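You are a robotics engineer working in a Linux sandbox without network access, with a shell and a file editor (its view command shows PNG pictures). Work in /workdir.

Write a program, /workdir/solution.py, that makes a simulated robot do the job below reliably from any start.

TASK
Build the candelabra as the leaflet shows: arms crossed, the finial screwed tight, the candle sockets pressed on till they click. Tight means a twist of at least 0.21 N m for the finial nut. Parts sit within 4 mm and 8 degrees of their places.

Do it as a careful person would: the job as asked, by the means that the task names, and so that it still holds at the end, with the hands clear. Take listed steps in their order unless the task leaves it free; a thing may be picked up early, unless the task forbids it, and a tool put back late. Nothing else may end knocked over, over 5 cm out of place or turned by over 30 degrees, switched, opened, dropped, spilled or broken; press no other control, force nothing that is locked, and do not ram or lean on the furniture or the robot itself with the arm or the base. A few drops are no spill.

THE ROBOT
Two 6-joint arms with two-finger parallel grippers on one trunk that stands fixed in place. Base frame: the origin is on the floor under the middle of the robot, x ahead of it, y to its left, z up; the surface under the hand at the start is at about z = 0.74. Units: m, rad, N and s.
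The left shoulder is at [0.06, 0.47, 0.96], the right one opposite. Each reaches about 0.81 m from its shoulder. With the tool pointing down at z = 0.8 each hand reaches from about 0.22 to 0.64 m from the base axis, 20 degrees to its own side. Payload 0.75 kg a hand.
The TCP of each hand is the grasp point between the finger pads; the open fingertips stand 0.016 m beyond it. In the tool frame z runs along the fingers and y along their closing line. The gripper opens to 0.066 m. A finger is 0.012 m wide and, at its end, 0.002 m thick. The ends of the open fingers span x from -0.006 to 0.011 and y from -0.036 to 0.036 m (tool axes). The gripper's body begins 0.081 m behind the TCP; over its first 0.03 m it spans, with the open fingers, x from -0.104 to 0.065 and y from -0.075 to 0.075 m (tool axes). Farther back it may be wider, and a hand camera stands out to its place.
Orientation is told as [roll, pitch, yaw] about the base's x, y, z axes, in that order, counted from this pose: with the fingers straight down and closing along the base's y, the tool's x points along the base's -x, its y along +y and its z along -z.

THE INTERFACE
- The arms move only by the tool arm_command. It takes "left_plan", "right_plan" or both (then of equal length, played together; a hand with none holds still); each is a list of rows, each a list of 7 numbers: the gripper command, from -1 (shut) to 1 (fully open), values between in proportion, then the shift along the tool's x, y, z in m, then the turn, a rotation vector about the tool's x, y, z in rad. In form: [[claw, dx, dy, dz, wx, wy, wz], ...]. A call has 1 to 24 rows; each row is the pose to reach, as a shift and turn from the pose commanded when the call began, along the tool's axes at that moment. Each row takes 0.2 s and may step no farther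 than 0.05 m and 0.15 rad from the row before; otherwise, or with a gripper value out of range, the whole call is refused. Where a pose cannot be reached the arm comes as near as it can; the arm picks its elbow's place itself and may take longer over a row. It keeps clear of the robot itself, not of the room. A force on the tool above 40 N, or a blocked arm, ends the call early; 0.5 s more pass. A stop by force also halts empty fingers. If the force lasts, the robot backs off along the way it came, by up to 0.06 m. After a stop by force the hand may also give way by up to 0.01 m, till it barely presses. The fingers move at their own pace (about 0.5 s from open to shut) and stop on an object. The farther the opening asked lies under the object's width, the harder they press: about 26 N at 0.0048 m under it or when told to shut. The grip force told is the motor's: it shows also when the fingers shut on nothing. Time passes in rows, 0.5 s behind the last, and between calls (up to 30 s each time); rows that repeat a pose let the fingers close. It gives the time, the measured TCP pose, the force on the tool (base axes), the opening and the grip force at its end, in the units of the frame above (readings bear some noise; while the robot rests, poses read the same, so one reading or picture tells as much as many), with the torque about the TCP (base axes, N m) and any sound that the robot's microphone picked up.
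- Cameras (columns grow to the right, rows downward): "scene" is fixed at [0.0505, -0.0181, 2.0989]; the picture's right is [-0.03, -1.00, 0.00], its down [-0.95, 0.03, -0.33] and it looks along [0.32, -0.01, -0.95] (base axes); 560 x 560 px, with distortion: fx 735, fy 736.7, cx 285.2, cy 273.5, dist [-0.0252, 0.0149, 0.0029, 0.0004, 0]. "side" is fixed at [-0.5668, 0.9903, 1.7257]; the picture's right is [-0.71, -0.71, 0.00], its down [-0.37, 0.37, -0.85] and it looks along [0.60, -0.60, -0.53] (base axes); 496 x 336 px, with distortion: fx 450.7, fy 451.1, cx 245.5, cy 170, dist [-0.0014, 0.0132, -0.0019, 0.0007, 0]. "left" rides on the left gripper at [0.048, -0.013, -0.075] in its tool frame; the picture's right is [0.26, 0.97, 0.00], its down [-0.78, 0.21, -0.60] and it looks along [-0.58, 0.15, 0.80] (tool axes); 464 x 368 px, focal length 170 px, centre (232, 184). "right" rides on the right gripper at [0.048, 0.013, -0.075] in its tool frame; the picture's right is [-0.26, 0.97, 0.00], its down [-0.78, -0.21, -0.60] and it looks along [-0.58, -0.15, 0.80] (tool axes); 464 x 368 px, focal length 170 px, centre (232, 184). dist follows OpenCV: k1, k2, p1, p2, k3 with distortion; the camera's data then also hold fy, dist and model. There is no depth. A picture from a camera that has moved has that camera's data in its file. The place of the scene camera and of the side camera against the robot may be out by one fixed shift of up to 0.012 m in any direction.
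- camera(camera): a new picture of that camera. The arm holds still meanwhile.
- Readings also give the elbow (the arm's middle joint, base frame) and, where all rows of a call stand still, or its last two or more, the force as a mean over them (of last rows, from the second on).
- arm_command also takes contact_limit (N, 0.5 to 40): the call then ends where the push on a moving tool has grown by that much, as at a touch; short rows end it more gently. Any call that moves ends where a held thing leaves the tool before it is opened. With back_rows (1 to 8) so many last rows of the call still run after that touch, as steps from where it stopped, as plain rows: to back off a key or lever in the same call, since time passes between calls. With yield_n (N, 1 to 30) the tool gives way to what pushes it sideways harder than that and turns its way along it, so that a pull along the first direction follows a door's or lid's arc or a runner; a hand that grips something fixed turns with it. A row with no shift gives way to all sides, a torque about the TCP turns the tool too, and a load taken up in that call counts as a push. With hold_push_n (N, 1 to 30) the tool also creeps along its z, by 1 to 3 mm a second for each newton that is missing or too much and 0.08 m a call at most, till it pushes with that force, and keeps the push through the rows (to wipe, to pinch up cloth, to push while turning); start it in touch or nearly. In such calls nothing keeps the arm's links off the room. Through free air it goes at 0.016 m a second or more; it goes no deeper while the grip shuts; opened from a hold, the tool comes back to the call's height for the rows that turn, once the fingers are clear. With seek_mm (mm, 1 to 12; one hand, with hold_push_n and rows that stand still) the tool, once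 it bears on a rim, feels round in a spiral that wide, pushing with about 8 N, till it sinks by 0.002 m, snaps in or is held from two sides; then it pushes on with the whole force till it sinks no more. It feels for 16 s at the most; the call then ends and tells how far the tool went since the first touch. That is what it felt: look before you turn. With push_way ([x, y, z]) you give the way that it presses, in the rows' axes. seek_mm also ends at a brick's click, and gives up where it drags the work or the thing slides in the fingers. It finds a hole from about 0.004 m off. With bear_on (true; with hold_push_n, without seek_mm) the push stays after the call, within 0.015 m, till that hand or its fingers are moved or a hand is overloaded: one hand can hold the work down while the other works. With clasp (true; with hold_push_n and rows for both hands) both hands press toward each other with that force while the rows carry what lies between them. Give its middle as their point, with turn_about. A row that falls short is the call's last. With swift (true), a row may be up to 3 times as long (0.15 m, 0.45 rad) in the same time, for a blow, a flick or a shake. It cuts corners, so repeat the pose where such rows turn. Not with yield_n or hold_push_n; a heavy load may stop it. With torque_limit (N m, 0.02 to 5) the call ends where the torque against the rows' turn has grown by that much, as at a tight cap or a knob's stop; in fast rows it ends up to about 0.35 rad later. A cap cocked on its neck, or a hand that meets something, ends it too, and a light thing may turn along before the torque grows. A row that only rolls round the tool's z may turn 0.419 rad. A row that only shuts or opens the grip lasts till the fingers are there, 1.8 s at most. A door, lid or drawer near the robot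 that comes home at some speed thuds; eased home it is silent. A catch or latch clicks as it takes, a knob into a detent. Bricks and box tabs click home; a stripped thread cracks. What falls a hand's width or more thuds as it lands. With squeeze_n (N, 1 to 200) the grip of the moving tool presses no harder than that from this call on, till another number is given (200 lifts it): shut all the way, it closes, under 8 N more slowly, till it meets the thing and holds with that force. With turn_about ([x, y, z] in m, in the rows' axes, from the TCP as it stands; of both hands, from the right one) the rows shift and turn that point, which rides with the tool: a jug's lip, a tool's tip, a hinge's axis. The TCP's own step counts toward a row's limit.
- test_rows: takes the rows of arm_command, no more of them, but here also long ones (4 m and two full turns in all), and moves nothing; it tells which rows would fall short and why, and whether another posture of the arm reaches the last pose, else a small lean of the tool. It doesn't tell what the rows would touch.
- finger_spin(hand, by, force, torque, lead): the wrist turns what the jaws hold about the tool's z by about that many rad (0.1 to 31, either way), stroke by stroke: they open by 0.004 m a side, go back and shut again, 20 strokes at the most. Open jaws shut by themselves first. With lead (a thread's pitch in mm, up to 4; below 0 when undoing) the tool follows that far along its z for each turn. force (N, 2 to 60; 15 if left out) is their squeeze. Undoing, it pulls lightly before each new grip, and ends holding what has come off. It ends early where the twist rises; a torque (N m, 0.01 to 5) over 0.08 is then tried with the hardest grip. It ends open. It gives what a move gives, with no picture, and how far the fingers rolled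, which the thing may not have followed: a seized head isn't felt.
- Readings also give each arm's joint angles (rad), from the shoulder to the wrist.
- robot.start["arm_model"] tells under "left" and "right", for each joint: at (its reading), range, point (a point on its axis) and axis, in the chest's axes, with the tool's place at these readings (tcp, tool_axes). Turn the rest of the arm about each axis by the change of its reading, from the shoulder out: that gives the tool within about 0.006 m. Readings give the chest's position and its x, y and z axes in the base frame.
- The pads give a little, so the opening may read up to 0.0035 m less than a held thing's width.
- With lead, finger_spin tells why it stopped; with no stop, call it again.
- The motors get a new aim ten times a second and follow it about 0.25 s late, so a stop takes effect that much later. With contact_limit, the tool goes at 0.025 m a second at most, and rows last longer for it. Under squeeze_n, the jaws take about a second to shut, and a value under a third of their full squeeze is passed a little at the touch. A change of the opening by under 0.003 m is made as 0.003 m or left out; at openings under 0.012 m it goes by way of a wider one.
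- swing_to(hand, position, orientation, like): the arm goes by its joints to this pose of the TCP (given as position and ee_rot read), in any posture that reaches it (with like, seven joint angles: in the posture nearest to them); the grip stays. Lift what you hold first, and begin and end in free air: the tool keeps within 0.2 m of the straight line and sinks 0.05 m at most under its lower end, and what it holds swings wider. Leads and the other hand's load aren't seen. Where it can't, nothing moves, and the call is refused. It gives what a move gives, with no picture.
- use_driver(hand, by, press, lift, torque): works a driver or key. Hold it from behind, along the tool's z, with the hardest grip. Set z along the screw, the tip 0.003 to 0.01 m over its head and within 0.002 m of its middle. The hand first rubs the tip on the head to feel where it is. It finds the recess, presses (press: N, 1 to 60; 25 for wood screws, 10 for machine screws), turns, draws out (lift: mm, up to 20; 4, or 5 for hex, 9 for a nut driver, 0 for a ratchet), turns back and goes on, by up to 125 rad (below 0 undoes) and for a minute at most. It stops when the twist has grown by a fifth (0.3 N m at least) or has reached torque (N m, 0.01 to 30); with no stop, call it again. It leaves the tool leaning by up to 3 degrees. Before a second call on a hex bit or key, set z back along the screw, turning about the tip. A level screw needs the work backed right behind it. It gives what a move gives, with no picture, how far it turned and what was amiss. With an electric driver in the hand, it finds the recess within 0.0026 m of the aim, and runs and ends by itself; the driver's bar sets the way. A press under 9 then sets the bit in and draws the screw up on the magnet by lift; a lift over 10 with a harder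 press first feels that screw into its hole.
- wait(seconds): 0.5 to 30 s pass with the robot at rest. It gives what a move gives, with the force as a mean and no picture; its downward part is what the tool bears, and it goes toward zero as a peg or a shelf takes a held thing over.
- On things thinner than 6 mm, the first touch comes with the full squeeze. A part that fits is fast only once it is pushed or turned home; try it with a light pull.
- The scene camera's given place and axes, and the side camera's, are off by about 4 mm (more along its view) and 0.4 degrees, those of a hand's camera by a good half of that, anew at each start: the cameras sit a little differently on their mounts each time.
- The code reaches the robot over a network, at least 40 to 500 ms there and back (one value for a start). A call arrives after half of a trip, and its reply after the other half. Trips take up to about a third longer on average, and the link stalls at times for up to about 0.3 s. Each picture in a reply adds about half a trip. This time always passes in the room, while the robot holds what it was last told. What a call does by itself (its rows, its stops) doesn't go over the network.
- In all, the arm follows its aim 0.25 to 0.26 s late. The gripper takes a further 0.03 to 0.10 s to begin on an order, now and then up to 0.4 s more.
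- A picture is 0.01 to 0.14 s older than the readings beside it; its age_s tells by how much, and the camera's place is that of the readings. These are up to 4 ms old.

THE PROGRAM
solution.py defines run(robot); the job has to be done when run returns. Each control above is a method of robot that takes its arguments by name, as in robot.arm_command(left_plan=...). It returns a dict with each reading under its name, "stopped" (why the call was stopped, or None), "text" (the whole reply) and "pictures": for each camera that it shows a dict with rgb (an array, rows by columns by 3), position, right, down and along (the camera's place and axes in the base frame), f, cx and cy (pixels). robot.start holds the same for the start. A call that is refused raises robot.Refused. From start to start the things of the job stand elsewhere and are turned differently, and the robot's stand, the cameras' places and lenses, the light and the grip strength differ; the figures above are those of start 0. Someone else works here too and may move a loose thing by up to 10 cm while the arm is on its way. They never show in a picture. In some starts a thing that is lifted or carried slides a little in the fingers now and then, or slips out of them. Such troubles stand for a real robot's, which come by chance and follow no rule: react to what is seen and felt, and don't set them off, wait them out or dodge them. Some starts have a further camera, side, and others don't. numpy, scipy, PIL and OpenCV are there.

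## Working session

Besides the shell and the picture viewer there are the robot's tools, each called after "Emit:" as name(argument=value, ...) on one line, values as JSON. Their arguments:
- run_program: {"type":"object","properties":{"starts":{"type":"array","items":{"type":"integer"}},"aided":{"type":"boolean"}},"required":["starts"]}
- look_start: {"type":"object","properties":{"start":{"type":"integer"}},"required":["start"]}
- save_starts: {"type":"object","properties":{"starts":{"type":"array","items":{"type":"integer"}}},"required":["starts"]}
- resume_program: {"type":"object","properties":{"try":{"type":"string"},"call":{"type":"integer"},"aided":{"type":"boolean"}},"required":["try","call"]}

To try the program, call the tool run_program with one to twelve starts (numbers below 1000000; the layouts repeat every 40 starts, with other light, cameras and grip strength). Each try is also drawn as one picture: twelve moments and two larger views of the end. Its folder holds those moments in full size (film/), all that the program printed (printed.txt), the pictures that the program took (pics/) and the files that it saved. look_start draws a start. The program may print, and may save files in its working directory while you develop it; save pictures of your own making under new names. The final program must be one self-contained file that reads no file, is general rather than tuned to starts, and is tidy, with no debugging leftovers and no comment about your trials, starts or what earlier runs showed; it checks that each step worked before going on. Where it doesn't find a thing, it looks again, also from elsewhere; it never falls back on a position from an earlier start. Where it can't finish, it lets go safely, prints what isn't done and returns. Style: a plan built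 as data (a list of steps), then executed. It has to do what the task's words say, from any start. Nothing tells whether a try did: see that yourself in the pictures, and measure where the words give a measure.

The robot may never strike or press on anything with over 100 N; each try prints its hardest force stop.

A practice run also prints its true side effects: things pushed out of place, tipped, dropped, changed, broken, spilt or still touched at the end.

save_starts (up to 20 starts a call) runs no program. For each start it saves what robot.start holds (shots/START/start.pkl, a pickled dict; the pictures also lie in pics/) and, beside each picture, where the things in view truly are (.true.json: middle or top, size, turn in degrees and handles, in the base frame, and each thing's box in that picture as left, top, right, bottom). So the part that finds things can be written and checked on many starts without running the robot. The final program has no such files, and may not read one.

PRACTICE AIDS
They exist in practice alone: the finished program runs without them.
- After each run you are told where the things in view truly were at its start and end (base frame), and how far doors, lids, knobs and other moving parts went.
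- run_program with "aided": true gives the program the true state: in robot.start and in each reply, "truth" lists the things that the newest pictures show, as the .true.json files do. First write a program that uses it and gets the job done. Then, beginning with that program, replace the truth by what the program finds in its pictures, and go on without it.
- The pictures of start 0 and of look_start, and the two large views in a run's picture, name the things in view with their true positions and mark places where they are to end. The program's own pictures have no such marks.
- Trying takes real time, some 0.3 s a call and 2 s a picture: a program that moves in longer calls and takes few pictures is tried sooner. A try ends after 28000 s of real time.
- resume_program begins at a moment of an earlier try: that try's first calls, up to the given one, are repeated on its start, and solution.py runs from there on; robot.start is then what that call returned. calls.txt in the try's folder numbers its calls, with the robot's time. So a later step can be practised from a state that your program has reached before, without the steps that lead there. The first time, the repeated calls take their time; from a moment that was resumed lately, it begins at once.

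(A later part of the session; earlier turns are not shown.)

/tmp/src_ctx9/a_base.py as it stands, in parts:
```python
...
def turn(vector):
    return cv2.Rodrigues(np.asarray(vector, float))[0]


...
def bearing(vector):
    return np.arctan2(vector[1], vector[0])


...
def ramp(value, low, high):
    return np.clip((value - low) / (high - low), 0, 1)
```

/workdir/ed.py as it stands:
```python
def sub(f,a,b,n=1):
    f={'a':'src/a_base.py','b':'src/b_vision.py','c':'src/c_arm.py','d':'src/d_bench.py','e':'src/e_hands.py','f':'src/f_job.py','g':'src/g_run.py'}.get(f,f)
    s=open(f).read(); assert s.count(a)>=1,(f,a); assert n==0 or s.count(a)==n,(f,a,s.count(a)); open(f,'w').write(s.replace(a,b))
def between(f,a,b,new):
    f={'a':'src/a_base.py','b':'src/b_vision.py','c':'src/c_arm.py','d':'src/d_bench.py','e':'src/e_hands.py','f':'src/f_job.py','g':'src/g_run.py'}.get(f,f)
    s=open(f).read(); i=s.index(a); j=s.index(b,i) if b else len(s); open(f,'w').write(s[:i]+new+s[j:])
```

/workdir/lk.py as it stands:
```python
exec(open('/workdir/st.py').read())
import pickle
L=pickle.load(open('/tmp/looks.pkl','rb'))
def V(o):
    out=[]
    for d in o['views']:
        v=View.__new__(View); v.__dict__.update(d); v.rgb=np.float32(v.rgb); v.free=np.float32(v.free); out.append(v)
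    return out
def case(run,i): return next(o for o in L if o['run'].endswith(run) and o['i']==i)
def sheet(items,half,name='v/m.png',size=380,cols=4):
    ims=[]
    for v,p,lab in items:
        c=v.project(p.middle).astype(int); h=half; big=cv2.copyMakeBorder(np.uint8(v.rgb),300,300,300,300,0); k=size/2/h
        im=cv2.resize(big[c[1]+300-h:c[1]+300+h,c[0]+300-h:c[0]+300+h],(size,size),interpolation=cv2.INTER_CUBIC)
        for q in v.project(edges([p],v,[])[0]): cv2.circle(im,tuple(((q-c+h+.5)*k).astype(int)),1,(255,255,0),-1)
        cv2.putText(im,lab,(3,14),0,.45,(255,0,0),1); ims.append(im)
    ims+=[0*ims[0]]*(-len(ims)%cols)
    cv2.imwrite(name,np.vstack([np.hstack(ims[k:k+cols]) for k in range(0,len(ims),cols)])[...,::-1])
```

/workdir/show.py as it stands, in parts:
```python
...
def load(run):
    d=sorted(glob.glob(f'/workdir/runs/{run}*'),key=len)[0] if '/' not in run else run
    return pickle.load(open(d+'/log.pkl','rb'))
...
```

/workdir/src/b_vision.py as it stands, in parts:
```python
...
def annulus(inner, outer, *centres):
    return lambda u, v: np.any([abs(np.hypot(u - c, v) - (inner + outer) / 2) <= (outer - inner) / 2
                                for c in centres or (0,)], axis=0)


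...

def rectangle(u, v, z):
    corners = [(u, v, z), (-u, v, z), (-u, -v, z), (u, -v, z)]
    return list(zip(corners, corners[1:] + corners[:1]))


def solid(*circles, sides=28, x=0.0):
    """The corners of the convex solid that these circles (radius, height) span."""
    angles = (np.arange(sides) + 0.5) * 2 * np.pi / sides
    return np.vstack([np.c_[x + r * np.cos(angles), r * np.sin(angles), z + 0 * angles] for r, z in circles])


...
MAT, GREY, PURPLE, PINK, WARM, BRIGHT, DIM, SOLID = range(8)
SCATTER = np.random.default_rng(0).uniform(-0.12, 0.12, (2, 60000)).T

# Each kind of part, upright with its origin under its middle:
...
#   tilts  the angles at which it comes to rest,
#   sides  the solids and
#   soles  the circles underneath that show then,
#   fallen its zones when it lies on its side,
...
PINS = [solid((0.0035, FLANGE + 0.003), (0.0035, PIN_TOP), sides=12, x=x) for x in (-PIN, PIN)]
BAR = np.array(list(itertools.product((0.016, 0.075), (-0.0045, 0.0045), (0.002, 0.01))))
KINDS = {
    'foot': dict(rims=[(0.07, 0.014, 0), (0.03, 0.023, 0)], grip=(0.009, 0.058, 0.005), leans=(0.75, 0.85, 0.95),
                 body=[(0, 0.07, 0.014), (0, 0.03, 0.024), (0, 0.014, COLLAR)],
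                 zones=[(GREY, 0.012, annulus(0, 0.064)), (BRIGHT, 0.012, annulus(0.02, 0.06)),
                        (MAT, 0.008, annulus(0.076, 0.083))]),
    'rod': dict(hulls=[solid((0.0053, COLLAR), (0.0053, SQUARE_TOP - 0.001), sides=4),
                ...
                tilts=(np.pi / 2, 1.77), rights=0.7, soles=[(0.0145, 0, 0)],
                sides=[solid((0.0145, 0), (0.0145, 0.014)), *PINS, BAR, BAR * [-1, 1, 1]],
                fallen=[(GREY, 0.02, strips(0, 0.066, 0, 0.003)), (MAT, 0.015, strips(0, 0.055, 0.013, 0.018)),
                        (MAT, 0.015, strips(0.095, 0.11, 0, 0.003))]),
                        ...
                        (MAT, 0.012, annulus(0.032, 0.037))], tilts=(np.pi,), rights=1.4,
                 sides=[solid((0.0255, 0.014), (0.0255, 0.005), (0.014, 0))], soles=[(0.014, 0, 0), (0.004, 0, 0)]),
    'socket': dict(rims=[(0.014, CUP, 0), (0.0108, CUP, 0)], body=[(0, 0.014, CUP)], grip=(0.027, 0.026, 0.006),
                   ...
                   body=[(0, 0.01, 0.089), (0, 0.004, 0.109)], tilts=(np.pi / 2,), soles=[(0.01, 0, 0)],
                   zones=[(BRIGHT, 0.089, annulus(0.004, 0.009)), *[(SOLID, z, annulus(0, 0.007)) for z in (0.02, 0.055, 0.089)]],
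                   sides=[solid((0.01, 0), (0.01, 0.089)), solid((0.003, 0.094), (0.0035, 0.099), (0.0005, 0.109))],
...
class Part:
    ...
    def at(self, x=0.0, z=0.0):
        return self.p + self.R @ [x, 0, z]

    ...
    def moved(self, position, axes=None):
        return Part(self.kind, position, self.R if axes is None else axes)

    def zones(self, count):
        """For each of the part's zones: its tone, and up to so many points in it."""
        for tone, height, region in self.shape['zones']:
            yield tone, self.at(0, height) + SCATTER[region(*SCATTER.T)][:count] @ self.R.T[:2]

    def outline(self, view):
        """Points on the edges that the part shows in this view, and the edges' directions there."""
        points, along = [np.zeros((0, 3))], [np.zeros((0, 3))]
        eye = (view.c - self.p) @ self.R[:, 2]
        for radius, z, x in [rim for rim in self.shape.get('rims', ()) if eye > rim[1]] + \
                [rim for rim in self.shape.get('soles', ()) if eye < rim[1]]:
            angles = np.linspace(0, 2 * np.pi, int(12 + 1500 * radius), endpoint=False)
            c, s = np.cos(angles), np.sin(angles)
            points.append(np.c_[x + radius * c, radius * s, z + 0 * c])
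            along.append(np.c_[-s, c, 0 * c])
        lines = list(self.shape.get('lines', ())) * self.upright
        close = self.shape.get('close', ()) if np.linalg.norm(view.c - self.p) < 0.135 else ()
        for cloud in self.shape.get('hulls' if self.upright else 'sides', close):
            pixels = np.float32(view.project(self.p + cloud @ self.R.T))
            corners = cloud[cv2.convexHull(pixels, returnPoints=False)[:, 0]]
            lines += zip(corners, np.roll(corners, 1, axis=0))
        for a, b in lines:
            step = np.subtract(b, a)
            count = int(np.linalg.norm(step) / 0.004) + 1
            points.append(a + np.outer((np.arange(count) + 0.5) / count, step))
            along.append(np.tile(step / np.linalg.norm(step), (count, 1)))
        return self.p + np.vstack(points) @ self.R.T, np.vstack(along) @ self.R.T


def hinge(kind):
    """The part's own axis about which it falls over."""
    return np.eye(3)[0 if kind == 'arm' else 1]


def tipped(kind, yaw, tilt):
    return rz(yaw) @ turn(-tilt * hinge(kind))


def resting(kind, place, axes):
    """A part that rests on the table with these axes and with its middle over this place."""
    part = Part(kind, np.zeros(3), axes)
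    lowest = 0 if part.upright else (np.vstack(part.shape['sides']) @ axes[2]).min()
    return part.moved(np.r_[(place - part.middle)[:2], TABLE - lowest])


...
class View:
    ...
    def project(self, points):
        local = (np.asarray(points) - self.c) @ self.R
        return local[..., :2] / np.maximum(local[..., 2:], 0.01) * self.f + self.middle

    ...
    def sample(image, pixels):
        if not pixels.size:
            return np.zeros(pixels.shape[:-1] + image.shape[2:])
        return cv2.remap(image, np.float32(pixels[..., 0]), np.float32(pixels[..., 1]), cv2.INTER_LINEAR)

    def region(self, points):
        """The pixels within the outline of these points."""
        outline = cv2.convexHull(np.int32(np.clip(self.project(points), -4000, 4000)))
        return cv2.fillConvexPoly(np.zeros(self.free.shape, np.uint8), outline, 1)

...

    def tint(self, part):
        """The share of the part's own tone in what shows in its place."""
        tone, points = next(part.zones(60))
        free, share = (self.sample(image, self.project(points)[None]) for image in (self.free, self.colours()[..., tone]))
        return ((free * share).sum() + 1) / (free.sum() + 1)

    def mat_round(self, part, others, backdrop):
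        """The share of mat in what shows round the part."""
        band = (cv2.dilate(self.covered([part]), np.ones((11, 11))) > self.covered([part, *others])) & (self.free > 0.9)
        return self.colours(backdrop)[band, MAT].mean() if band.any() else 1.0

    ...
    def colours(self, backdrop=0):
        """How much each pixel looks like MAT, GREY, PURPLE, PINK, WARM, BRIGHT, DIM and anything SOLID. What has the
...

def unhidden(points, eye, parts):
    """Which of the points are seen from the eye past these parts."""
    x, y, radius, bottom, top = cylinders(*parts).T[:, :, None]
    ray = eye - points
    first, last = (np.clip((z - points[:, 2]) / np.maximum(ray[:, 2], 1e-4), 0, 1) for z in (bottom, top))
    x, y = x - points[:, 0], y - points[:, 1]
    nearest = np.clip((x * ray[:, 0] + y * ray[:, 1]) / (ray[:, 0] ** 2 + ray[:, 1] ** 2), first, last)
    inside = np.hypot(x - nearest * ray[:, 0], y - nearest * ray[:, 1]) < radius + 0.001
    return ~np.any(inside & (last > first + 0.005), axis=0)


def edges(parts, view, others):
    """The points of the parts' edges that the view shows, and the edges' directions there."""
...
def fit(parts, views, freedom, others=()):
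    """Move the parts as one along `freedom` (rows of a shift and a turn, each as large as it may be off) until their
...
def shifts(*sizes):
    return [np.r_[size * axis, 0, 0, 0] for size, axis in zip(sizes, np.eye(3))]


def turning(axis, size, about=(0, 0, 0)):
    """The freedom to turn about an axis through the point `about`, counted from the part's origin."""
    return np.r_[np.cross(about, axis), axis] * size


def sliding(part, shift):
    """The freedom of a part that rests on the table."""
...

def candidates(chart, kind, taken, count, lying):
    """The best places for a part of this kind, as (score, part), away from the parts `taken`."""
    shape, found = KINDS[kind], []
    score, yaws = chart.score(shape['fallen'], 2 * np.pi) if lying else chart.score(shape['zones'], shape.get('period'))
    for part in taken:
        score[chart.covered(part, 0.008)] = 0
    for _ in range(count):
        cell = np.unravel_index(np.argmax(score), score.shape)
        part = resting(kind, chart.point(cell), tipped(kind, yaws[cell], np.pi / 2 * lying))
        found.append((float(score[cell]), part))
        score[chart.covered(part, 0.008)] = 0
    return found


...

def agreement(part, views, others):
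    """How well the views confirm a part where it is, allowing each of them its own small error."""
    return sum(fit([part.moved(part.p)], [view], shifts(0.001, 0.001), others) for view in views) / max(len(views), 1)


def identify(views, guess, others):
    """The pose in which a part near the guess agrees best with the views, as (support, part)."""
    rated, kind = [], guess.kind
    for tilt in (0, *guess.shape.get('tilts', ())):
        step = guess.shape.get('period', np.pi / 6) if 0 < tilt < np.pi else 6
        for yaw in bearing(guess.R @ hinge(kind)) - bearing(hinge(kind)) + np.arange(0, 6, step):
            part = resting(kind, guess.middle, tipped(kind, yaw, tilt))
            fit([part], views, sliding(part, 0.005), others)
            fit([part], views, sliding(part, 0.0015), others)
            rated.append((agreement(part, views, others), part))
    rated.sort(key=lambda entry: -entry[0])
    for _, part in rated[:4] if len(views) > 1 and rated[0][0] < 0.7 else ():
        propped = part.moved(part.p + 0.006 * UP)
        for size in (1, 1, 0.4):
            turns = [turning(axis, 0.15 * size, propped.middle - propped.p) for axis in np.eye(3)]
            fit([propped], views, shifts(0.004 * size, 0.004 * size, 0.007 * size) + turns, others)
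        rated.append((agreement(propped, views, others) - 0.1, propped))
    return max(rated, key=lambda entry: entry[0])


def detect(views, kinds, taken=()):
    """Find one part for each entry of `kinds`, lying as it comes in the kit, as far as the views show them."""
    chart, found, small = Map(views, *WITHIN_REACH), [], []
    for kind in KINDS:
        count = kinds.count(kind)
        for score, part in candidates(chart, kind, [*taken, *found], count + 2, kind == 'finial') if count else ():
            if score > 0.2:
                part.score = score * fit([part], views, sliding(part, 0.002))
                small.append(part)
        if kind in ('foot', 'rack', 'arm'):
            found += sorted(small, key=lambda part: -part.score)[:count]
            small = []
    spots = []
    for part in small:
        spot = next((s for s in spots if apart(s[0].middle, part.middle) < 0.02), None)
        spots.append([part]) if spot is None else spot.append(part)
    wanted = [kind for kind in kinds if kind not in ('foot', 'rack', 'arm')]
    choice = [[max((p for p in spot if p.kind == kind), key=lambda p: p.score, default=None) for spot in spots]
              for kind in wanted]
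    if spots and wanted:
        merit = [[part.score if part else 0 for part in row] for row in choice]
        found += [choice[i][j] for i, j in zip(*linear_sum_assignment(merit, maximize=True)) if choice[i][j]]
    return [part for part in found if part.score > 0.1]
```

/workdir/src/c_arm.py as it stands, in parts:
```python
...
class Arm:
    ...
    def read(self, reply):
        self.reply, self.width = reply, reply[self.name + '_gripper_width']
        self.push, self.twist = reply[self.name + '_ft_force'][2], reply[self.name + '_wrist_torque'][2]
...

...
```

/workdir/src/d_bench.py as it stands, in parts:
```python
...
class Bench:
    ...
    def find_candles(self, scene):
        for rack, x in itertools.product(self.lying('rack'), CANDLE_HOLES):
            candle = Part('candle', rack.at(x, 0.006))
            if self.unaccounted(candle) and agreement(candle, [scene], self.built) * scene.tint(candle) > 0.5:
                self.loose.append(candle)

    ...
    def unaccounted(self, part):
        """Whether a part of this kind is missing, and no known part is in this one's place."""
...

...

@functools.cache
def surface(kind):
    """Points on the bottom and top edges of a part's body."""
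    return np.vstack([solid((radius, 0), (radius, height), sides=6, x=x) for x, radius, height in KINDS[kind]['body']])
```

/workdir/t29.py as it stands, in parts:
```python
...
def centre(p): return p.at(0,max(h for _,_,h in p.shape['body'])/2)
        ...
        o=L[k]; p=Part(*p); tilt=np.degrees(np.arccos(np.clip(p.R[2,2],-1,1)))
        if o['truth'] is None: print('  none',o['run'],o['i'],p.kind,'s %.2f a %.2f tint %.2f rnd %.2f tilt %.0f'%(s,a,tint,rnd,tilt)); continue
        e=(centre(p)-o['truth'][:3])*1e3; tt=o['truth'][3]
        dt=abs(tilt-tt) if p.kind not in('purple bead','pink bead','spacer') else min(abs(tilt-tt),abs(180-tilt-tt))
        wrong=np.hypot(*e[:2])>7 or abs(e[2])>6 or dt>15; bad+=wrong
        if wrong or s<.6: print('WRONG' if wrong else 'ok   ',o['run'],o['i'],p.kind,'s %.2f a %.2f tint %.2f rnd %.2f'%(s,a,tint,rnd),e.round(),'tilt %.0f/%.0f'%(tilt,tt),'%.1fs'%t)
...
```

```bash
cd /workdir; cp -r src /tmp/src_ctx10; cat > /tmp/e.py <<'E'
from ed import *
between('b','def agreement','def detect','''def agreement(part, views, others):
    """How well the views confirm a part where it is by its edges and its tone, allowing each its own small error."""
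    return sum(fit([part.moved(part.p)], [view], shifts(0.001, 0.001), others) * ramp(view.tint(part), 0.1, 0.45)
               for view in views) / max(len(views), 1)


def identify(views, guess, others):
    """The pose in which a part near the guess agrees best with the views, as (support, part). If none of those on the
    bare table does, it may be propped up on something."""
    rated, kind, dice = [], guess.kind, np.random.default_rng(0)
    for tilt in (0, *guess.shape.get('tilts', ())):
        step = guess.shape.get('period', np.pi / 6) if 0 < tilt < np.pi else 6
        for yaw in bearing(guess.R @ hinge(kind)) - bearing(hinge(kind)) + np.arange(0, 6, step):
            part = resting(kind, guess.middle, tipped(kind, yaw, tilt))
            fit([part], views, sliding(part, 0.005), others)
            fit([part], views, sliding(part, 0.0015), others)
            rated.append((agreement(part, views, others), part))
    for _ in range(HOPS):
        rated.sort(key=lambda entry: -entry[0])
        if len(views) < 2 or rated[0][0] > 0.65:
            break
        part = rated[min(dice.integers(5), len(rated) - 1)][1]
        freedom = tumbling(part, LEAP)
        leap = dice.normal(size=len(freedom)) @ freedom
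        part = part.moved(part.p + leap[:3], turn(leap[3:]) @ part.R)
        part.p[2] = max(part.p[2], resting(kind, part.middle, part.R).p[2])
        for freedom in (shifts(0.008, 0.008, 0.008), tumbling(part, 0.003), tumbling(part, 0.0015)):
            fit([part], views, freedom, others)
        if part.p[2] > resting(kind, part.middle, part.R).p[2] - 0.004:
            rated.append((agreement(part, views, others) - 0.1, part))
    return max(rated, key=lambda entry: entry[0])

import os
HOPS=int(os.environ.get('HOPS',60)); LEAP=float(os.environ.get('LEAP',.01))

''')
sub('b','''def candidates(chart''','''def tumbling(part, shift):
    """The freedom of a part that may lie anyhow."""
    points = surface(part.kind) @ part.R.T + part.p - part.middle
    return np.array(shifts(shift, shift, shift) + [
        turning(axis, shift / np.linalg.norm(np.cross(points, axis), axis=1).mean(), part.middle - part.p)
        for axis in part.R.T[:2 + ('period' in part.shape)]])


def candidates(chart''')
sub('b','''    lowest = 0 if part.upright else (np.vstack(part.shape['sides']) @ axes[2]).min()''',
'''    lowest = 0 if axes[2, 2] > 0.999 else (np.vstack(part.shape['sides']) @ axes[2]).min()''')
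s=open('src/d_bench.py').read(); i=s.index('\n\n@functools.cache\ndef surface'); t=s[i:]; open('src/d_bench.py','w').write(s[:i])
sub('b','''def unhidden(''',t.lstrip('\n')+'\n\ndef unhidden(')
sub('b','''        tone, points = next(part.zones(60))
        free, share = (self.sample(image, self.project(points)[None]) for image in (self.free, self.colours()[..., tone]))
''','''        tone, points = next(part.zones(60))
        free, share = (self.sample(image, self.project(points)[None]) for image in (self.free, self.plain[..., tone]))
''')
sub('b','''    def tint(self, part):''','''    @functools.cached_property
    def plain(self):
        return self.colours()

    def tint(self, part):''')
sub('b','''        for tone, height, region in self.shape['zones']:
            yield tone, self.at(0, height) + SCATTER[region(*SCATTER.T)][:count] @ self.R.T[:2]''','''        for tone, height, region in self.shape['zones']:
            yield tone, self.at(0, height) + scatter(region)[:count] @ self.R.T[:2]''')
sub('b','''def rectangle(u, v, z):''','''@functools.cache
def scatter(region):
    """Points all over a region."""
    points = np.random.default_rng(0).uniform(-0.12, 0.12, (2, 60000))
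    return points.T[region(*points)]


def rectangle(u, v, z):''')
sub('b','''SCATTER = np.random.default_rng(0).uniform(-0.12, 0.12, (2, 60000)).T\n''','')
sub('t29.py','''    bad=0
''','''    bad=0; off={}
    for k,s,a,tint,rnd,p,t in R:
        o=L[k]
        if o['truth'] is not None and s>.7: off.setdefault(o['run'].split('_')[1],[]).append(centre(Part(*p))-o['truth'][:3])
    if len(sys.argv)<2: pickle.dump(off,open('/tmp/off.pkl','wb'))
    off=pickle.load(open('/tmp/off.pkl','rb'))
''')
sub('t29.py',"e=(centre(p)-o['truth'][:3])*1e3;","e=(centre(p)-o['truth'][:3]-np.median(off.get(o['run'].split('_')[1],[np.zeros(3)]),axis=0))*1e3;")
sub('t29.py',"np.hypot(*e[:2])>7","np.hypot(*e[:2])>5")
sub('t29.py',"        if o['truth'] is None: print(","        if o['truth'] is None and (s<.4 or p.kind=='socket'): continue\n        if o['truth'] is None: print(")
E
python3 /tmp/e.py; time OMP_NUM_THREADS=1 OPENBLAS_NUM_THREADS=1 python3 t29.py
```

```text
  none 058_start1 512 candle s 0.52 a 0.62 tint 0.52 rnd 0.26 tilt 0
  none 058_start17 44 purple bead s 0.58 a 0.68 tint 0.67 rnd 1.00 tilt 129
  none 058_start17 71 purple bead s 0.90 a 1.00 tint 1.00 rnd 0.40 tilt 4
ok    058_start20 93 spacer s 0.33 a 0.33 tint 0.34 rnd 1.00 [-2. -1.  0.] tilt 0/0 6.6s
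ok    061_start1 191 arm s 0.58 a 0.58 tint 0.50 rnd 1.00 [-1. -0.  0.] tilt 101/103 20.4s
ok    061_start17 191 arm s 0.58 a 0.58 tint 0.69 rnd 0.95 [ 1. -0. -1.] tilt 90/90 19.1s
WRONG 061_start17 424 ring s 0.45 a 0.45 tint 0.94 rnd 1.00 [-2.  1. -8.] tilt 180/159 6.7s
  none 061_start17 425 ring s 0.43 a 0.53 tint 1.00 rnd 0.73 tilt 77
WRONG 061_start17 481 ring s 0.43 a 0.43 tint 0.93 rnd 0.99 [-3.  2. -8.] tilt 180/159 6.3s
WRONG 061_start20 304 ring s 0.75 a 0.75 tint 0.97 rnd 0.99 [ 5. -0.  0.] tilt 0/0 0.3s
WRONG 061_start20 485 candle s 0.88 a 0.88 tint 0.98 rnd 1.00 [ 7. -1. -0.] tilt 90/90 1.4s
WRONG 061_start20 497 candle s 0.72 a 0.72 tint 0.74 rnd 0.96 [ 6. -1. -0.] tilt 90/90 1.4s
WRONG 061_start20 548 candle s 0.72 a 0.72 tint 0.81 rnd 0.97 [-10. -11.  -0.] tilt 90/90 1.6s
WRONG 061_start34 453 candle s 0.74 a 0.74 tint 0.64 rnd 1.00 [-5.  2. -0.] tilt 90/90 1.3s
WRONG 061_start34 500 candle s 0.79 a 0.79 tint 0.69 rnd 1.00 [-4.  4. -0.] tilt 90/90 1.5s
ok    063_start42 186 arm s 0.53 a 0.53 tint 0.58 rnd 1.00 [ 3.  1. -0.] tilt 90/90 17.8s
ok    063_start43 247 pink bead s 0.52 a 0.62 tint 0.67 rnd 0.99 [ 1. -0.  2.] tilt 13/12 6.9s
WRONG 063_start43 250 pink bead s 0.69 a 0.79 tint 0.98 rnd 1.00 [0. 0. 1.] tilt 31/12 2.2s
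ok    063_start43 327 arm s 0.50 a 0.60 tint 0.79 rnd 1.00 [-1.  0.  2.] tilt 91/90 19.7s
WRONG 063_start44 305 arm s 0.40 a 0.40 tint 0.58 rnd 0.97 [29. 42. -5.] tilt 90/78 20.7s
WRONG 063_start44 312 arm s 0.42 a 0.42 tint 0.62 rnd 0.97 [-35.  11.  -7.] tilt 101/78 22.0s
WRONG 063_start44 313 arm s 0.35 a 0.45 tint 0.71 rnd 0.95 [ 6. 13.  8.] tilt 85/78 21.8s
  none 063_start44 352 arm s 0.59 a 0.69 tint 1.00 rnd 0.58 tilt 150
ok    063_start47 86 spacer s 0.47 a 0.47 tint 0.74 rnd 1.00 [-1. -2.  0.] tilt 90/90 8.1s
ok    063_start47 109 spacer s 0.53 a 0.53 tint 0.55 rnd 1.00 [-1.  1.  0.] tilt 90/90 7.9s
ok    063_start47 199 spacer s 0.57 a 0.57 tint 0.45 rnd 1.00 [0. 0. 0.] tilt 90/90 7.7s
ok    063_start47 267 arm s 0.51 a 0.51 tint 0.75 rnd 0.98 [-1. -1. -2.] tilt 101/90 19.3s
ok    063_start48 103 arm s 0.58 a 0.58 tint 0.89 rnd 0.98 [-1. -3. -2.] tilt 101/90 21.0s
ok    063_start48 285 ring s 0.52 a 0.62 tint 1.00 rnd 0.89 [2. 3. 2.] tilt 178/180 5.5s
ok    063_start48 286 ring s 0.49 a 0.49 tint 1.00 rnd 1.00 [ 1. -1. -0.] tilt 180/180 6.7s
ok    063_start48 289 ring s 0.55 a 0.65 tint 1.00 rnd 0.88 [2. 2. 2.] tilt 179/180 5.6s
  none 063_start48 291 ring s 0.47 a 0.57 tint 0.99 rnd 0.17 tilt 70
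  none 063_start48 329 ring s 0.44 a 0.54 tint 0.98 rnd 0.50 tilt 76
  none 063_start51 157 spacer s 0.81 a 0.91 tint 0.78 rnd 1.00 tilt 178
  none 063_start51 164 spacer s 0.42 a 0.52 tint 0.69 rnd 0.00 tilt 143
wrong 12 of 204 time 3.92417559670467
real	6m43.251s
user	12m46.059s
sys	0m26.297s
```

```bash
cd /workdir; cat > t30.py <<'E'
# t30.py HALF run:i ...  show results in /tmp/R.pkl
exec(open('/workdir/lk.py').read())
R={(L[r[0]]['run'],L[r[0]]['i']):r for r in pickle.load(open('/tmp/R.pkl','rb'))}
items=[]
for a in sys.argv[2:]:
    run,i=a.split(':'); o=case(run,int(i)); p=Part(*R[o['run'],o['i']][5])
    for v in V(o): items.append((v,p,'%s %.2f'%(a,agreement(p,[v],[Part(*x) for x in o['others']]))))
sheet(items,int(sys.argv[1]),size=300 if len(items)>12 else 380,cols=6 if len(items)>12 else 3)
E
python3 t30.py 75 061_start20:548 061_start20:485 061_start34:453 063_start44:352 061_start17:424 063_start48:286
```

```text
(no output)
```

View /workdir/v/m.png

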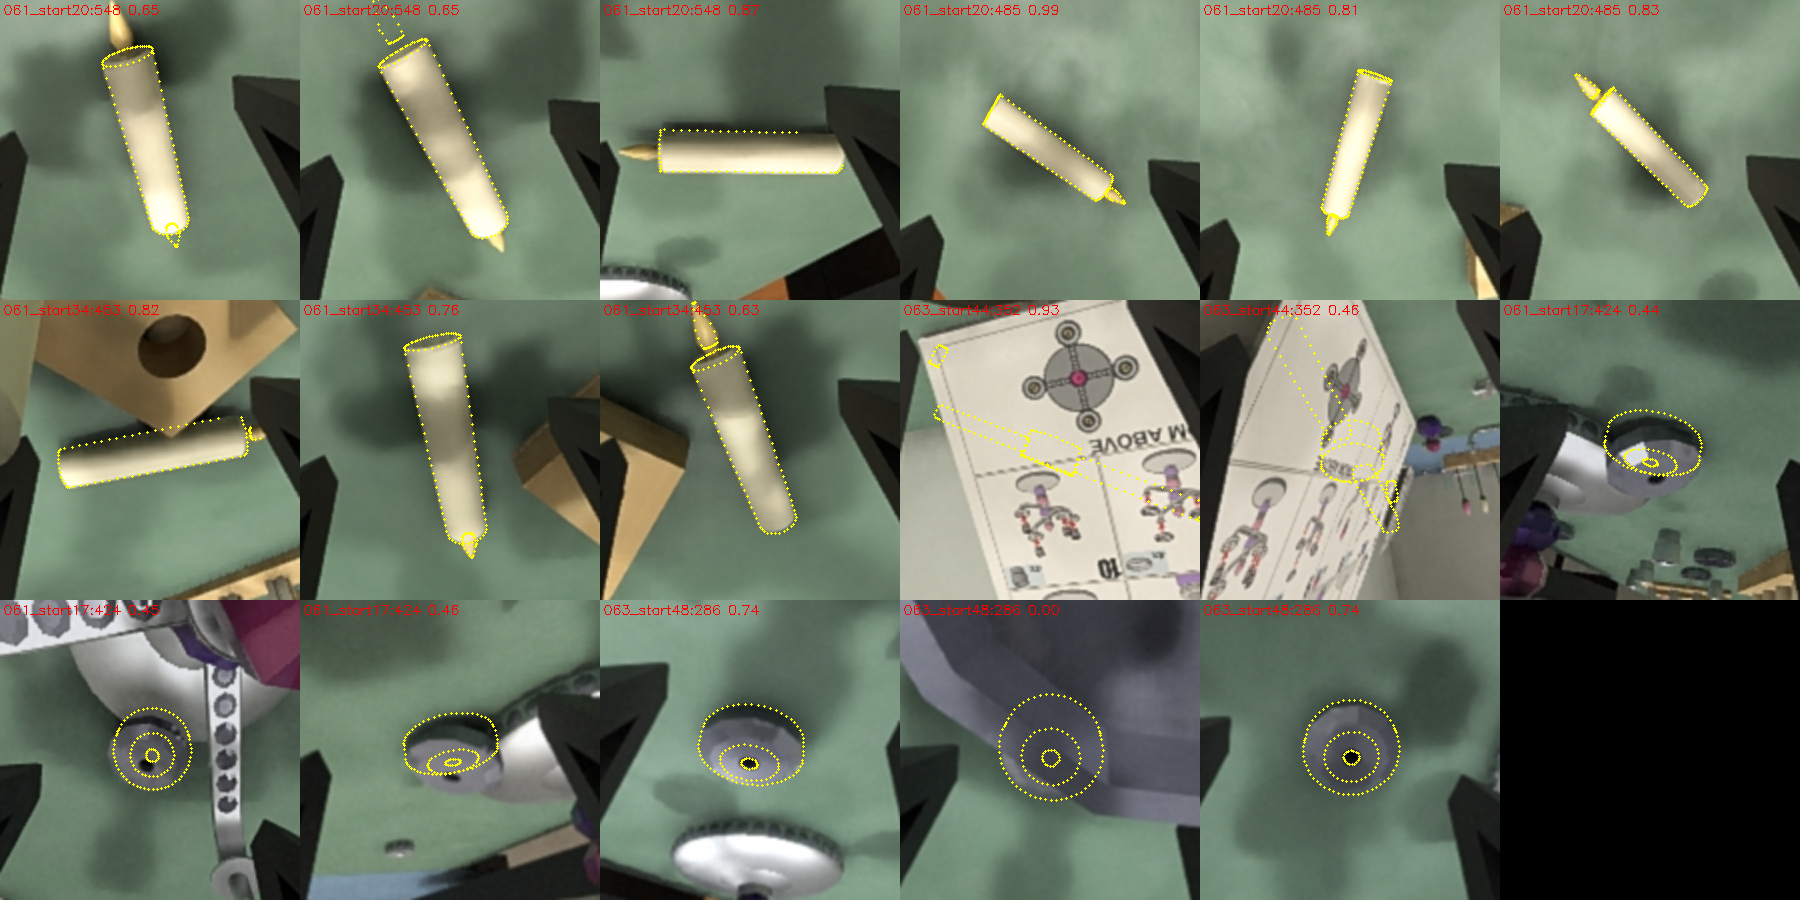

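```bash
cd /workdir; cat > t31.py <<'E'
exec(open('/workdir/lk.py').read())
R={(L[r[0]]['run'],L[r[0]]['i']):r for r in pickle.load(open('/tmp/R.pkl','rb'))}
cs=[(o,Part(*R[o['run'],o['i']][5])) for o in L if o['guess'][0]=='ring' and o['truth'] is not None and o['truth'][3]>170]
print([(o['run'],o['i']) for o,_ in cs])
VS=[(V(o),[Part(*x) for x in o['others']],resting('ring',p.middle,tipped('ring',0,np.pi))) for o,p in cs]
def ev():
    out=[]
    for views,others,p in VS:
        p=p.moved(p.p); fit([p],views,shifts(.002,.002,.002),others); s=[fit([p.moved(p.p)],[v],shifts(.001,.001),others) for v in views]; out.append(np.mean([x for x in s if x]))
    return np.array(out)
K=KINDS['ring']
print('now',ev())
for rough in(.0003,.0005):
  for r in(.0245,.025,.0255):
    for z in(.004,.0055,.007):
      for r0 in (.008,.014):
        K.update(rough=rough,sides=[solid((r,.014),(r,z),(r0,0))],soles=[(r,z,0),(.004,0,0)]); e=ev(); print(rough,r,z,r0,e.round(2),e.mean().round(3))
E
python3 t31.py
```

```text
[('063_start48', 101), ('063_start48', 156), ('063_start48', 285), ('063_start48', 286), ('063_start48', 289)]
now [0.5926 0.6099 0.5941 0.7353 0.6314]
0.0003 0.0245 0.004 0.008 [0.71 0.74 0.72 0.83 0.73] 0.747
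0.0003 0.0245 0.004 0.014 [0.71 0.74 0.72 0.83 0.73] 0.747
0.0003 0.0245 0.0055 0.008 [0.65 0.65 0.68 0.71 0.62] 0.662
0.0003 0.0245 0.0055 0.014 [0.65 0.64 0.68 0.71 0.63] 0.662
0.0003 0.0245 0.007 0.008 [0.52 0.52 0.6  0.63 0.5 ] 0.554
0.0003 0.0245 0.007 0.014 [0.54 0.53 0.6  0.62 0.52] 0.56
0.0003 0.025 0.004 0.008 [0.79 0.86 0.78 0.93 0.83] 0.837
0.0003 0.025 0.004 0.014 [0.79 0.86 0.78 0.93 0.83] 0.837
0.0003 0.025 0.0055 0.008 [0.8  0.86 0.77 0.85 0.8 ] 0.816
0.0003 0.025 0.0055 0.014 [0.8  0.85 0.77 0.85 0.78] 0.81
0.0003 0.025 0.007 0.008 [0.53 0.65 0.65 0.72 0.66] 0.642
0.0003 0.025 0.007 0.014 [0.61 0.66 0.66 0.72 0.63] 0.656
0.0003 0.0255 0.004 0.008 [0.82 0.84 0.8  0.96 0.87] 0.859
0.0003 0.0255 0.004 0.014 [0.82 0.84 0.8  0.96 0.87] 0.859
0.0003 0.0255 0.0055 0.008 [0.85 0.88 0.83 0.96 0.9 ] 0.886
0.0003 0.0255 0.0055 0.014 [0.84 0.88 0.82 0.96 0.88] 0.878
0.0003 0.0255 0.007 0.008 [0.66 0.74 0.67 0.82 0.76] 0.731
0.0003 0.0255 0.007 0.014 [0.72 0.74 0.68 0.82 0.77] 0.748
0.0005 0.0245 0.004 0.008 [0.79 0.82 0.8  0.91 0.83] 0.83
0.0005 0.0245 0.004 0.014 [0.79 0.82 0.8  0.91 0.83] 0.83
0.0005 0.0245 0.0055 0.008 [0.74 0.76 0.69 0.8  0.7 ] 0.737
0.0005 0.0245 0.0055 0.014 [0.74 0.75 0.69 0.8  0.7 ] 0.738
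0.0005 0.0245 0.007 0.008 [0.58 0.61 0.69 0.72 0.56] 0.633
0.0005 0.0245 0.007 0.014 [0.6  0.64 0.69 0.7  0.6 ] 0.645
0.0005 0.025 0.004 0.008 [0.87 0.91 0.83 0.97 0.9 ] 0.895
0.0005 0.025 0.004 0.014 [0.87 0.91 0.83 0.97 0.9 ] 0.895
0.0005 0.025 0.0055 0.008 [0.84 0.91 0.86 0.92 0.87] 0.881
0.0005 0.025 0.0055 0.014 [0.85 0.91 0.85 0.92 0.86] 0.878
0.0005 0.025 0.007 0.008 [0.68 0.78 0.72 0.85 0.72] 0.749
0.0005 0.025 0.007 0.014 [0.77 0.8  0.71 0.85 0.76] 0.778
0.0005 0.0255 0.004 0.008 [0.89 0.91 0.85 0.98 0.92] 0.911
0.0005 0.0255 0.004 0.014 [0.89 0.91 0.85 0.98 0.92] 0.911
0.0005 0.0255 0.0055 0.008 [0.87 0.92 0.86 0.98 0.92] 0.907
0.0005 0.0255 0.0055 0.014 [0.86 0.91 0.85 0.98 0.9 ] 0.9
0.0005 0.0255 0.007 0.008 [0.74 0.82 0.77 0.9  0.83] 0.812
0.0005 0.0255 0.007 0.014 [0.81 0.83 0.8  0.9  0.85] 0.838
```

```bash
cd /workdir; cat > /tmp/e.py <<'E'
from ed import *
sub('b',"soles=[(0.014, 0, 0), (0.004, 0, 0)]","soles=[(0.0255, 0.005, 0), (0.004, 0, 0)]")
sub('b','''zones=[(BRIGHT, 0.089, annulus(0.004, 0.009)), *[(SOLID, z, annulus(0, 0.007)) for z in (0.02, 0.055, 0.089)]],''',
'''zones=[*[(SOLID, z, annulus(0, 0.007)) for z in (0.055, 0.02, 0.089)], (BRIGHT, 0.089, annulus(0.004, 0.009))],''')
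between('b','    def tint(self, part)','    def mat_round','''    def share(self, tone, points):
        """How much of what shows at these points has the tone."""
        free, share = (self.sample(image, self.project(points)[None]) for image in (self.free, self.plain[..., tone]))
        return ((free * share).sum() + 1) / (free.sum() + 1)

    def tint(self, part):
        """The share of the part's own tone in what shows in its place."""
        return self.share(*next(part.zones(60)))

''')
sub('d','''            if self.unaccounted(candle) and agreement(candle, [scene], self.built) * scene.tint(candle) > 0.5:
''','''            tones = min(scene.share(*zone) for zone in candle.zones(60))
            if self.unaccounted(candle) and agreement(candle, [scene], self.built) * tones > 0.5:
''')
between('b','def agreement','def identify','''def agreement(part, views, others):
    """How well a part's edges and tone are confirmed by the views that show it, allowing each its own small error."""
    supports = [fit([part.moved(part.p)], [view], shifts(0.001, 0.001), others) for view in views]
    tints = ramp(np.array([view.tint(part) for view in views]), 0.1, 0.45)
    return supports @ tints / max(np.count_nonzero(supports), 1 + (len(views) > 1))


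''')
E
python3 /tmp/e.py; cat > t32.py <<'E'
exec(open('/workdir/lk.py').read())
R={(L[r[0]]['run'],L[r[0]]['i']):r for r in pickle.load(open('/tmp/R.pkl','rb'))}
cs=[(o,Part(*R[o['run'],o['i']][5])) for o in L if o['guess'][0]=='arm' and o['truth'] is not None and o['truth'][3]>85]
print([(o['run'],o['i'],round(o['truth'][3])) for o,_ in cs])
VS=[]
for o,p in cs:
    views,others=V(o),[Part(*x) for x in o['others']]
    q=resting('arm',p.middle,tipped('arm',p.yaw if p.R[2,1]<0 else p.yaw+np.pi,np.radians(o['truth'][3])))
    fit([q],views,sliding(q,.002)+[np.r_[0,0,.002,0,0,0]],others); VS.append((views,others,q))
pickle.dump([(o['run'],o['i'],(q.kind,q.p,q.R)) for (o,_),(_,_,q) in zip(cs,VS)],open('/tmp/arms.pkl','wb'))
ims=[]
for views,others,q in VS[1:7:2]:
  for v in views:
    # rectified view in the arm's x-z plane
    X,Z=np.meshgrid(np.arange(-.115,.115,.00035),np.arange(.055,-.012,-.00035)); P=q.p+np.dstack([X,0*X,Z])@q.R.T
    im=np.uint8(v.sample(v.rgb,v.project(P)))
    pts=v.project(edges([q],v,[])[0])
    for u in pts:
        ray=v.R@np.r_[(u-v.middle)/v.f,1]; c=(v.c-q.p)@q.R; r=ray@q.R; h=c-r*c[1]/r[1]
        cv2.circle(im,(int((h[0]+.115)/.00035),int((.055-h[2])/.00035)),1,(255,255,0),-1)
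    ims.append(im)
cv2.imwrite('v/m.png',np.vstack([np.hstack(ims[k:k+3]) for k in range(0,len(ims),3)])[...,::-1])
E
python3 t32.py
```

```text
[('058_start5', 156, 90), ('061_start1', 191, 103), ('061_start17', 191, 90), ('063_start42', 186, 90), ('063_start43', 327, 90), ('063_start47', 267, 90), ('063_start48', 103, 90)]
```

View /workdir/v/m.png

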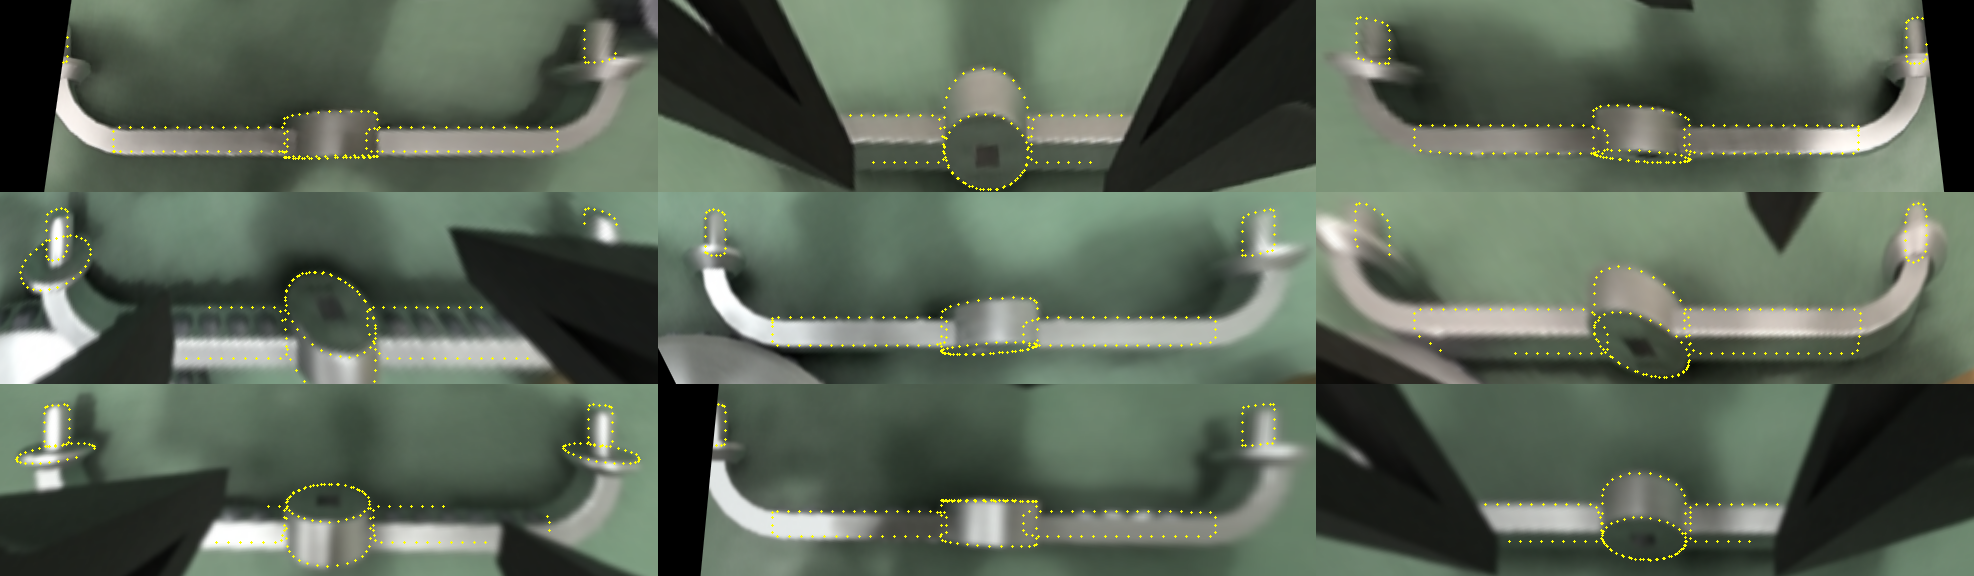

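```bash
cd /workdir; cat > /tmp/e.py <<'E'
from ed import *
sub('b','''BAR = np.array(list(itertools.product((0.016, 0.075), (-0.0045, 0.0045), (0.002, 0.01))))
''','''BENDS = [[(0.016, 0.006, 0.029 - r)] + [(0.072 + r * np.sin(a), 0.006, 0.029 - r * np.cos(a)) for a in np.linspace(0, 1.3, 5)]
         for r in (0.0185, 0.0275)]
''')
sub('b','''                sides=[solid((0.0145, 0), (0.0145, 0.014)), *PINS, BAR, BAR * [-1, 1, 1]],
''','''                sides=[solid((0.0145, 0), (0.0145, 0.014)), *PINS],
                flanks=[np.multiply(line, (x, y, 1)) for bend in BENDS for line in zip(bend, bend[1:])
                        for x in (-1, 1) for y in (-1, 1)],
''')
sub('b','''#   sides  the solids and
''','''#   sides  the solids,
#   flanks the straight edges to either side and
''')
sub('b','''        eye = (view.c - self.p) @ self.R[:, 2]
''','''        _, side, eye = (view.c - self.p) @ self.R
''')
sub('b','''        lines = list(self.shape.get('lines', ())) * self.upright
''','''        lines = list(self.shape.get('lines', ())) if self.upright else \\
            [(a, b) for a, b in self.shape.get('flanks', ()) if a[1] * side > 0]
''')
E
python3 /tmp/e.py; cat > t33.py <<'E'
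exec(open('/workdir/lk.py').read())
from scipy.optimize import minimize
VS=[(V(case(r,i)),[Part(*x) for x in case(r,i)['others']],Part(*p)) for r,i,p in pickle.load(open('/tmp/arms.pkl','rb'))]
def ev():
    out=[]
    for views,others,p in VS:
        p=p.moved(p.p); fit([p],views,sliding(p,.001)+[np.r_[0,0,.001,0,0,0]],others); out.append(agreement(p,views,others))
    return np.array(out)
def setp(x0,z0,r1,r2,y):
    B=[[(0.016,y,z0-r)]+[(x0+r*np.sin(a),y,z0-r*np.cos(a)) for a in np.linspace(0,1.3,5)] for r in(r1,r2)]
    KINDS['arm']['flanks']=[np.multiply(line,(x,y,1)) for bend in B for line in zip(bend,bend[1:]) for x in(-1,1) for y in(-1,1)]
x=np.array([.072,.029,.0185,.0275,.006]); best=ev(); print(best)
D=[(1,0,0,0,0),(0,1,0,0,0),(0,0,1,0,0),(0,0,0,1,0),(0,0,0,0,1),(-2,2,2,2,0),(0,2,2,2,0)]
for it in range(2):
  for d in D:
    for s in(.0005,-.0005):
        while True:
            setp(*(x+s*np.array(d))); e=ev()
            if e.mean()>best.mean()+.002: best=e; x=x+s*np.array(d)
            else: break
print(x,best)
E
python3 t33.py
```

```text
[0.6989 0.579  0.6604 0.5752 0.6489 0.4797 0.656 ]
[0.0705 0.0285 0.019  0.0275 0.005 ] [0.7494 0.7543 0.7332 0.6894 0.7844 0.5753 0.7728]
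```

```bash
cd /workdir; cat > /tmp/e.py <<'E'
from ed import *
between('b','BENDS = ','KINDS = {','''BENDS = [[(0.016, 0.005, 0.0285 - r)] + [(0.0705 + r * np.sin(a), 0.005, 0.0285 - r * np.cos(a)) for a in np.arange(5) / 3]
         for r in (0.019, 0.0275)]
''')
E
python3 /tmp/e.py;  time OMP_NUM_THREADS=1 OPENBLAS_NUM_THREADS=1 python3 t29.py
```

```text
  none 058_start1 512 candle s 0.59 a 0.69 tint 0.99 rnd 0.08 tilt 1
  none 058_start1 579 candle s 0.41 a 0.41 tint 1.00 rnd 0.00 tilt 90
  none 058_start17 44 purple bead s 0.58 a 0.68 tint 0.67 rnd 1.00 tilt 129
  none 058_start17 71 purple bead s 0.84 a 0.94 tint 0.93 rnd 0.46 tilt 69
ok    058_start20 93 spacer s 0.33 a 0.33 tint 0.34 rnd 1.00 [-2. -1.  0.] tilt 0/0 7.4s
  none 058_start20 94 spacer s 0.47 a 0.57 tint 1.00 rnd 0.43 tilt 69
  none 058_start5 502 candle s 0.49 a 0.49 tint 1.00 rnd 0.00 tilt 90
WRONG 061_start17 424 ring s 0.60 a 0.60 tint 0.94 rnd 1.00 [-2.  1. -8.] tilt 180/159 7.7s
  none 061_start17 425 ring s 0.55 a 0.65 tint 1.00 rnd 0.54 tilt 48
WRONG 061_start20 485 candle s 0.88 a 0.88 tint 0.98 rnd 1.00 [ 7. -1. -0.] tilt 90/90 1.8s
WRONG 061_start20 497 candle s 0.81 a 0.81 tint 0.99 rnd 0.96 [ 6. -1. -0.] tilt 90/90 1.7s
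WRONG 061_start20 548 candle s 0.81 a 0.81 tint 1.00 rnd 1.00 [ 7. -1. -0.] tilt 90/90 1.8s
WRONG 061_start34 453 candle s 0.79 a 0.79 tint 1.00 rnd 1.00 [-5.  2. -0.] tilt 90/90 1.5s
WRONG 061_start34 500 candle s 0.81 a 0.81 tint 1.00 rnd 1.00 [-4.  4. -0.] tilt 90/90 1.7s
WRONG 063_start43 247 pink bead s 0.71 a 0.81 tint 0.66 rnd 0.99 [1. 0. 2.] tilt 39/12 2.0s
WRONG 063_start43 250 pink bead s 0.69 a 0.79 tint 0.98 rnd 1.00 [0. 0. 1.] tilt 31/12 2.6s
WRONG 063_start44 305 arm s 0.37 a 0.37 tint 0.57 rnd 0.97 [30. 44. -5.] tilt 90/78 21.7s
WRONG 063_start44 313 arm s 0.34 a 0.34 tint 0.62 rnd 0.92 [18. 26. -5.] tilt 90/78 22.3s
  none 063_start44 352 arm s 0.49 a 0.59 tint 1.00 rnd 0.26 tilt 145
  none 063_start44 388 arm s 0.43 a 0.53 tint 0.56 rnd 0.40 tilt 25
ok    063_start47 86 spacer s 0.47 a 0.47 tint 0.74 rnd 1.00 [-1. -2.  0.] tilt 90/90 7.2s
ok    063_start47 109 spacer s 0.53 a 0.53 tint 0.55 rnd 1.00 [-1.  1.  0.] tilt 90/90 7.5s
ok    063_start47 199 spacer s 0.57 a 0.57 tint 0.45 rnd 1.00 [0. 0. 0.] tilt 90/90 7.7s
ok    063_start47 267 arm s 0.51 a 0.61 tint 0.64 rnd 0.99 [-0.  0.  1.] tilt 91/90 20.4s
  none 063_start48 329 ring s 0.45 a 0.55 tint 0.98 rnd 0.32 tilt 115
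  none 063_start51 157 spacer s 0.81 a 0.91 tint 0.78 rnd 1.00 tilt 178
  none 063_start51 164 spacer s 0.42 a 0.52 tint 0.69 rnd 0.00 tilt 143
WRONG 063_start52 295 ring s 0.58 a 0.68 tint 0.91 rnd 0.95 [ 7. -2.  2.] tilt 103/77 6.8s
wrong 11 of 204 time 3.619878255853466
real	6m12.214s
user	11m45.983s
sys	0m24.385s
```

```bash
cd /workdir; cat > t34.py <<'E'
exec(open('/workdir/lk.py').read())
R={(L[r[0]]['run'],L[r[0]]['i']):r for r in pickle.load(open('/tmp/R.pkl','rb'))}
cs=[(o,Part(*R[o['run'],o['i']][5])) for o in L if o['guess'][0]=='spacer' and o['truth'] is not None and 80<o['truth'][3]<100]
print([(o['run'],o['i']) for o,_ in cs])
VS=[(V(o),[Part(*x) for x in o['others']],p) for o,p in cs]
def ev():
    out=[]
    for views,others,p in VS:
        p=p.moved(p.p); fit([p],views,sliding(p,.001)+[np.r_[0,0,.001,0,0,0]],others); out.append(agreement(p,views,others))
    return np.array(out)
K=KINDS['spacer']; print('now',ev(),[[round(float(v.tint(p)),2) for v in views] for views,_,p in VS])
for rough in(.0003,.0005):
  for r in(.0145,.015,.0158):
        K.update(rough=rough,sides=[solid((r,0),(r,.013))],soles=[(r,0,0),(.006,0,0)],rims=[(r,.013,0),(.006,.013,0)]); e=ev(); print(rough,r,e.round(2),e.mean().round(3))
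K.update(rough=.0003,sides=[solid((.0158,0),(.0158,.013))],soles=[(.0158,0,0),(.006,0,0)],rims=[(.0158,.013,0),(.006,.013,0)])
sheet([(v,p,'%.2f'%agreement(p,[v],o)) for views,o,p in VS[:4] for v in views],32,size=260,cols=6)
E
python3 t34.py
```

```text
[('063_start47', 86), ('063_start47', 109), ('063_start47', 199)]
now [0.4738 0.5507 0.5752] [[0.6, 0.9, 0.73], [0.97, 0.58, 0.1], [0.47, 0.04, 0.83]]
0.0003 0.0145 [0.44 0.51 0.48] 0.479
0.0003 0.015 [0.44 0.54 0.54] 0.505
0.0003 0.0158 [0.47 0.55 0.58] 0.533
0.0005 0.0145 [0.49 0.55 0.56] 0.532
0.0005 0.015 [0.51 0.58 0.59] 0.558
0.0005 0.0158 [0.52 0.59 0.58] 0.563
```

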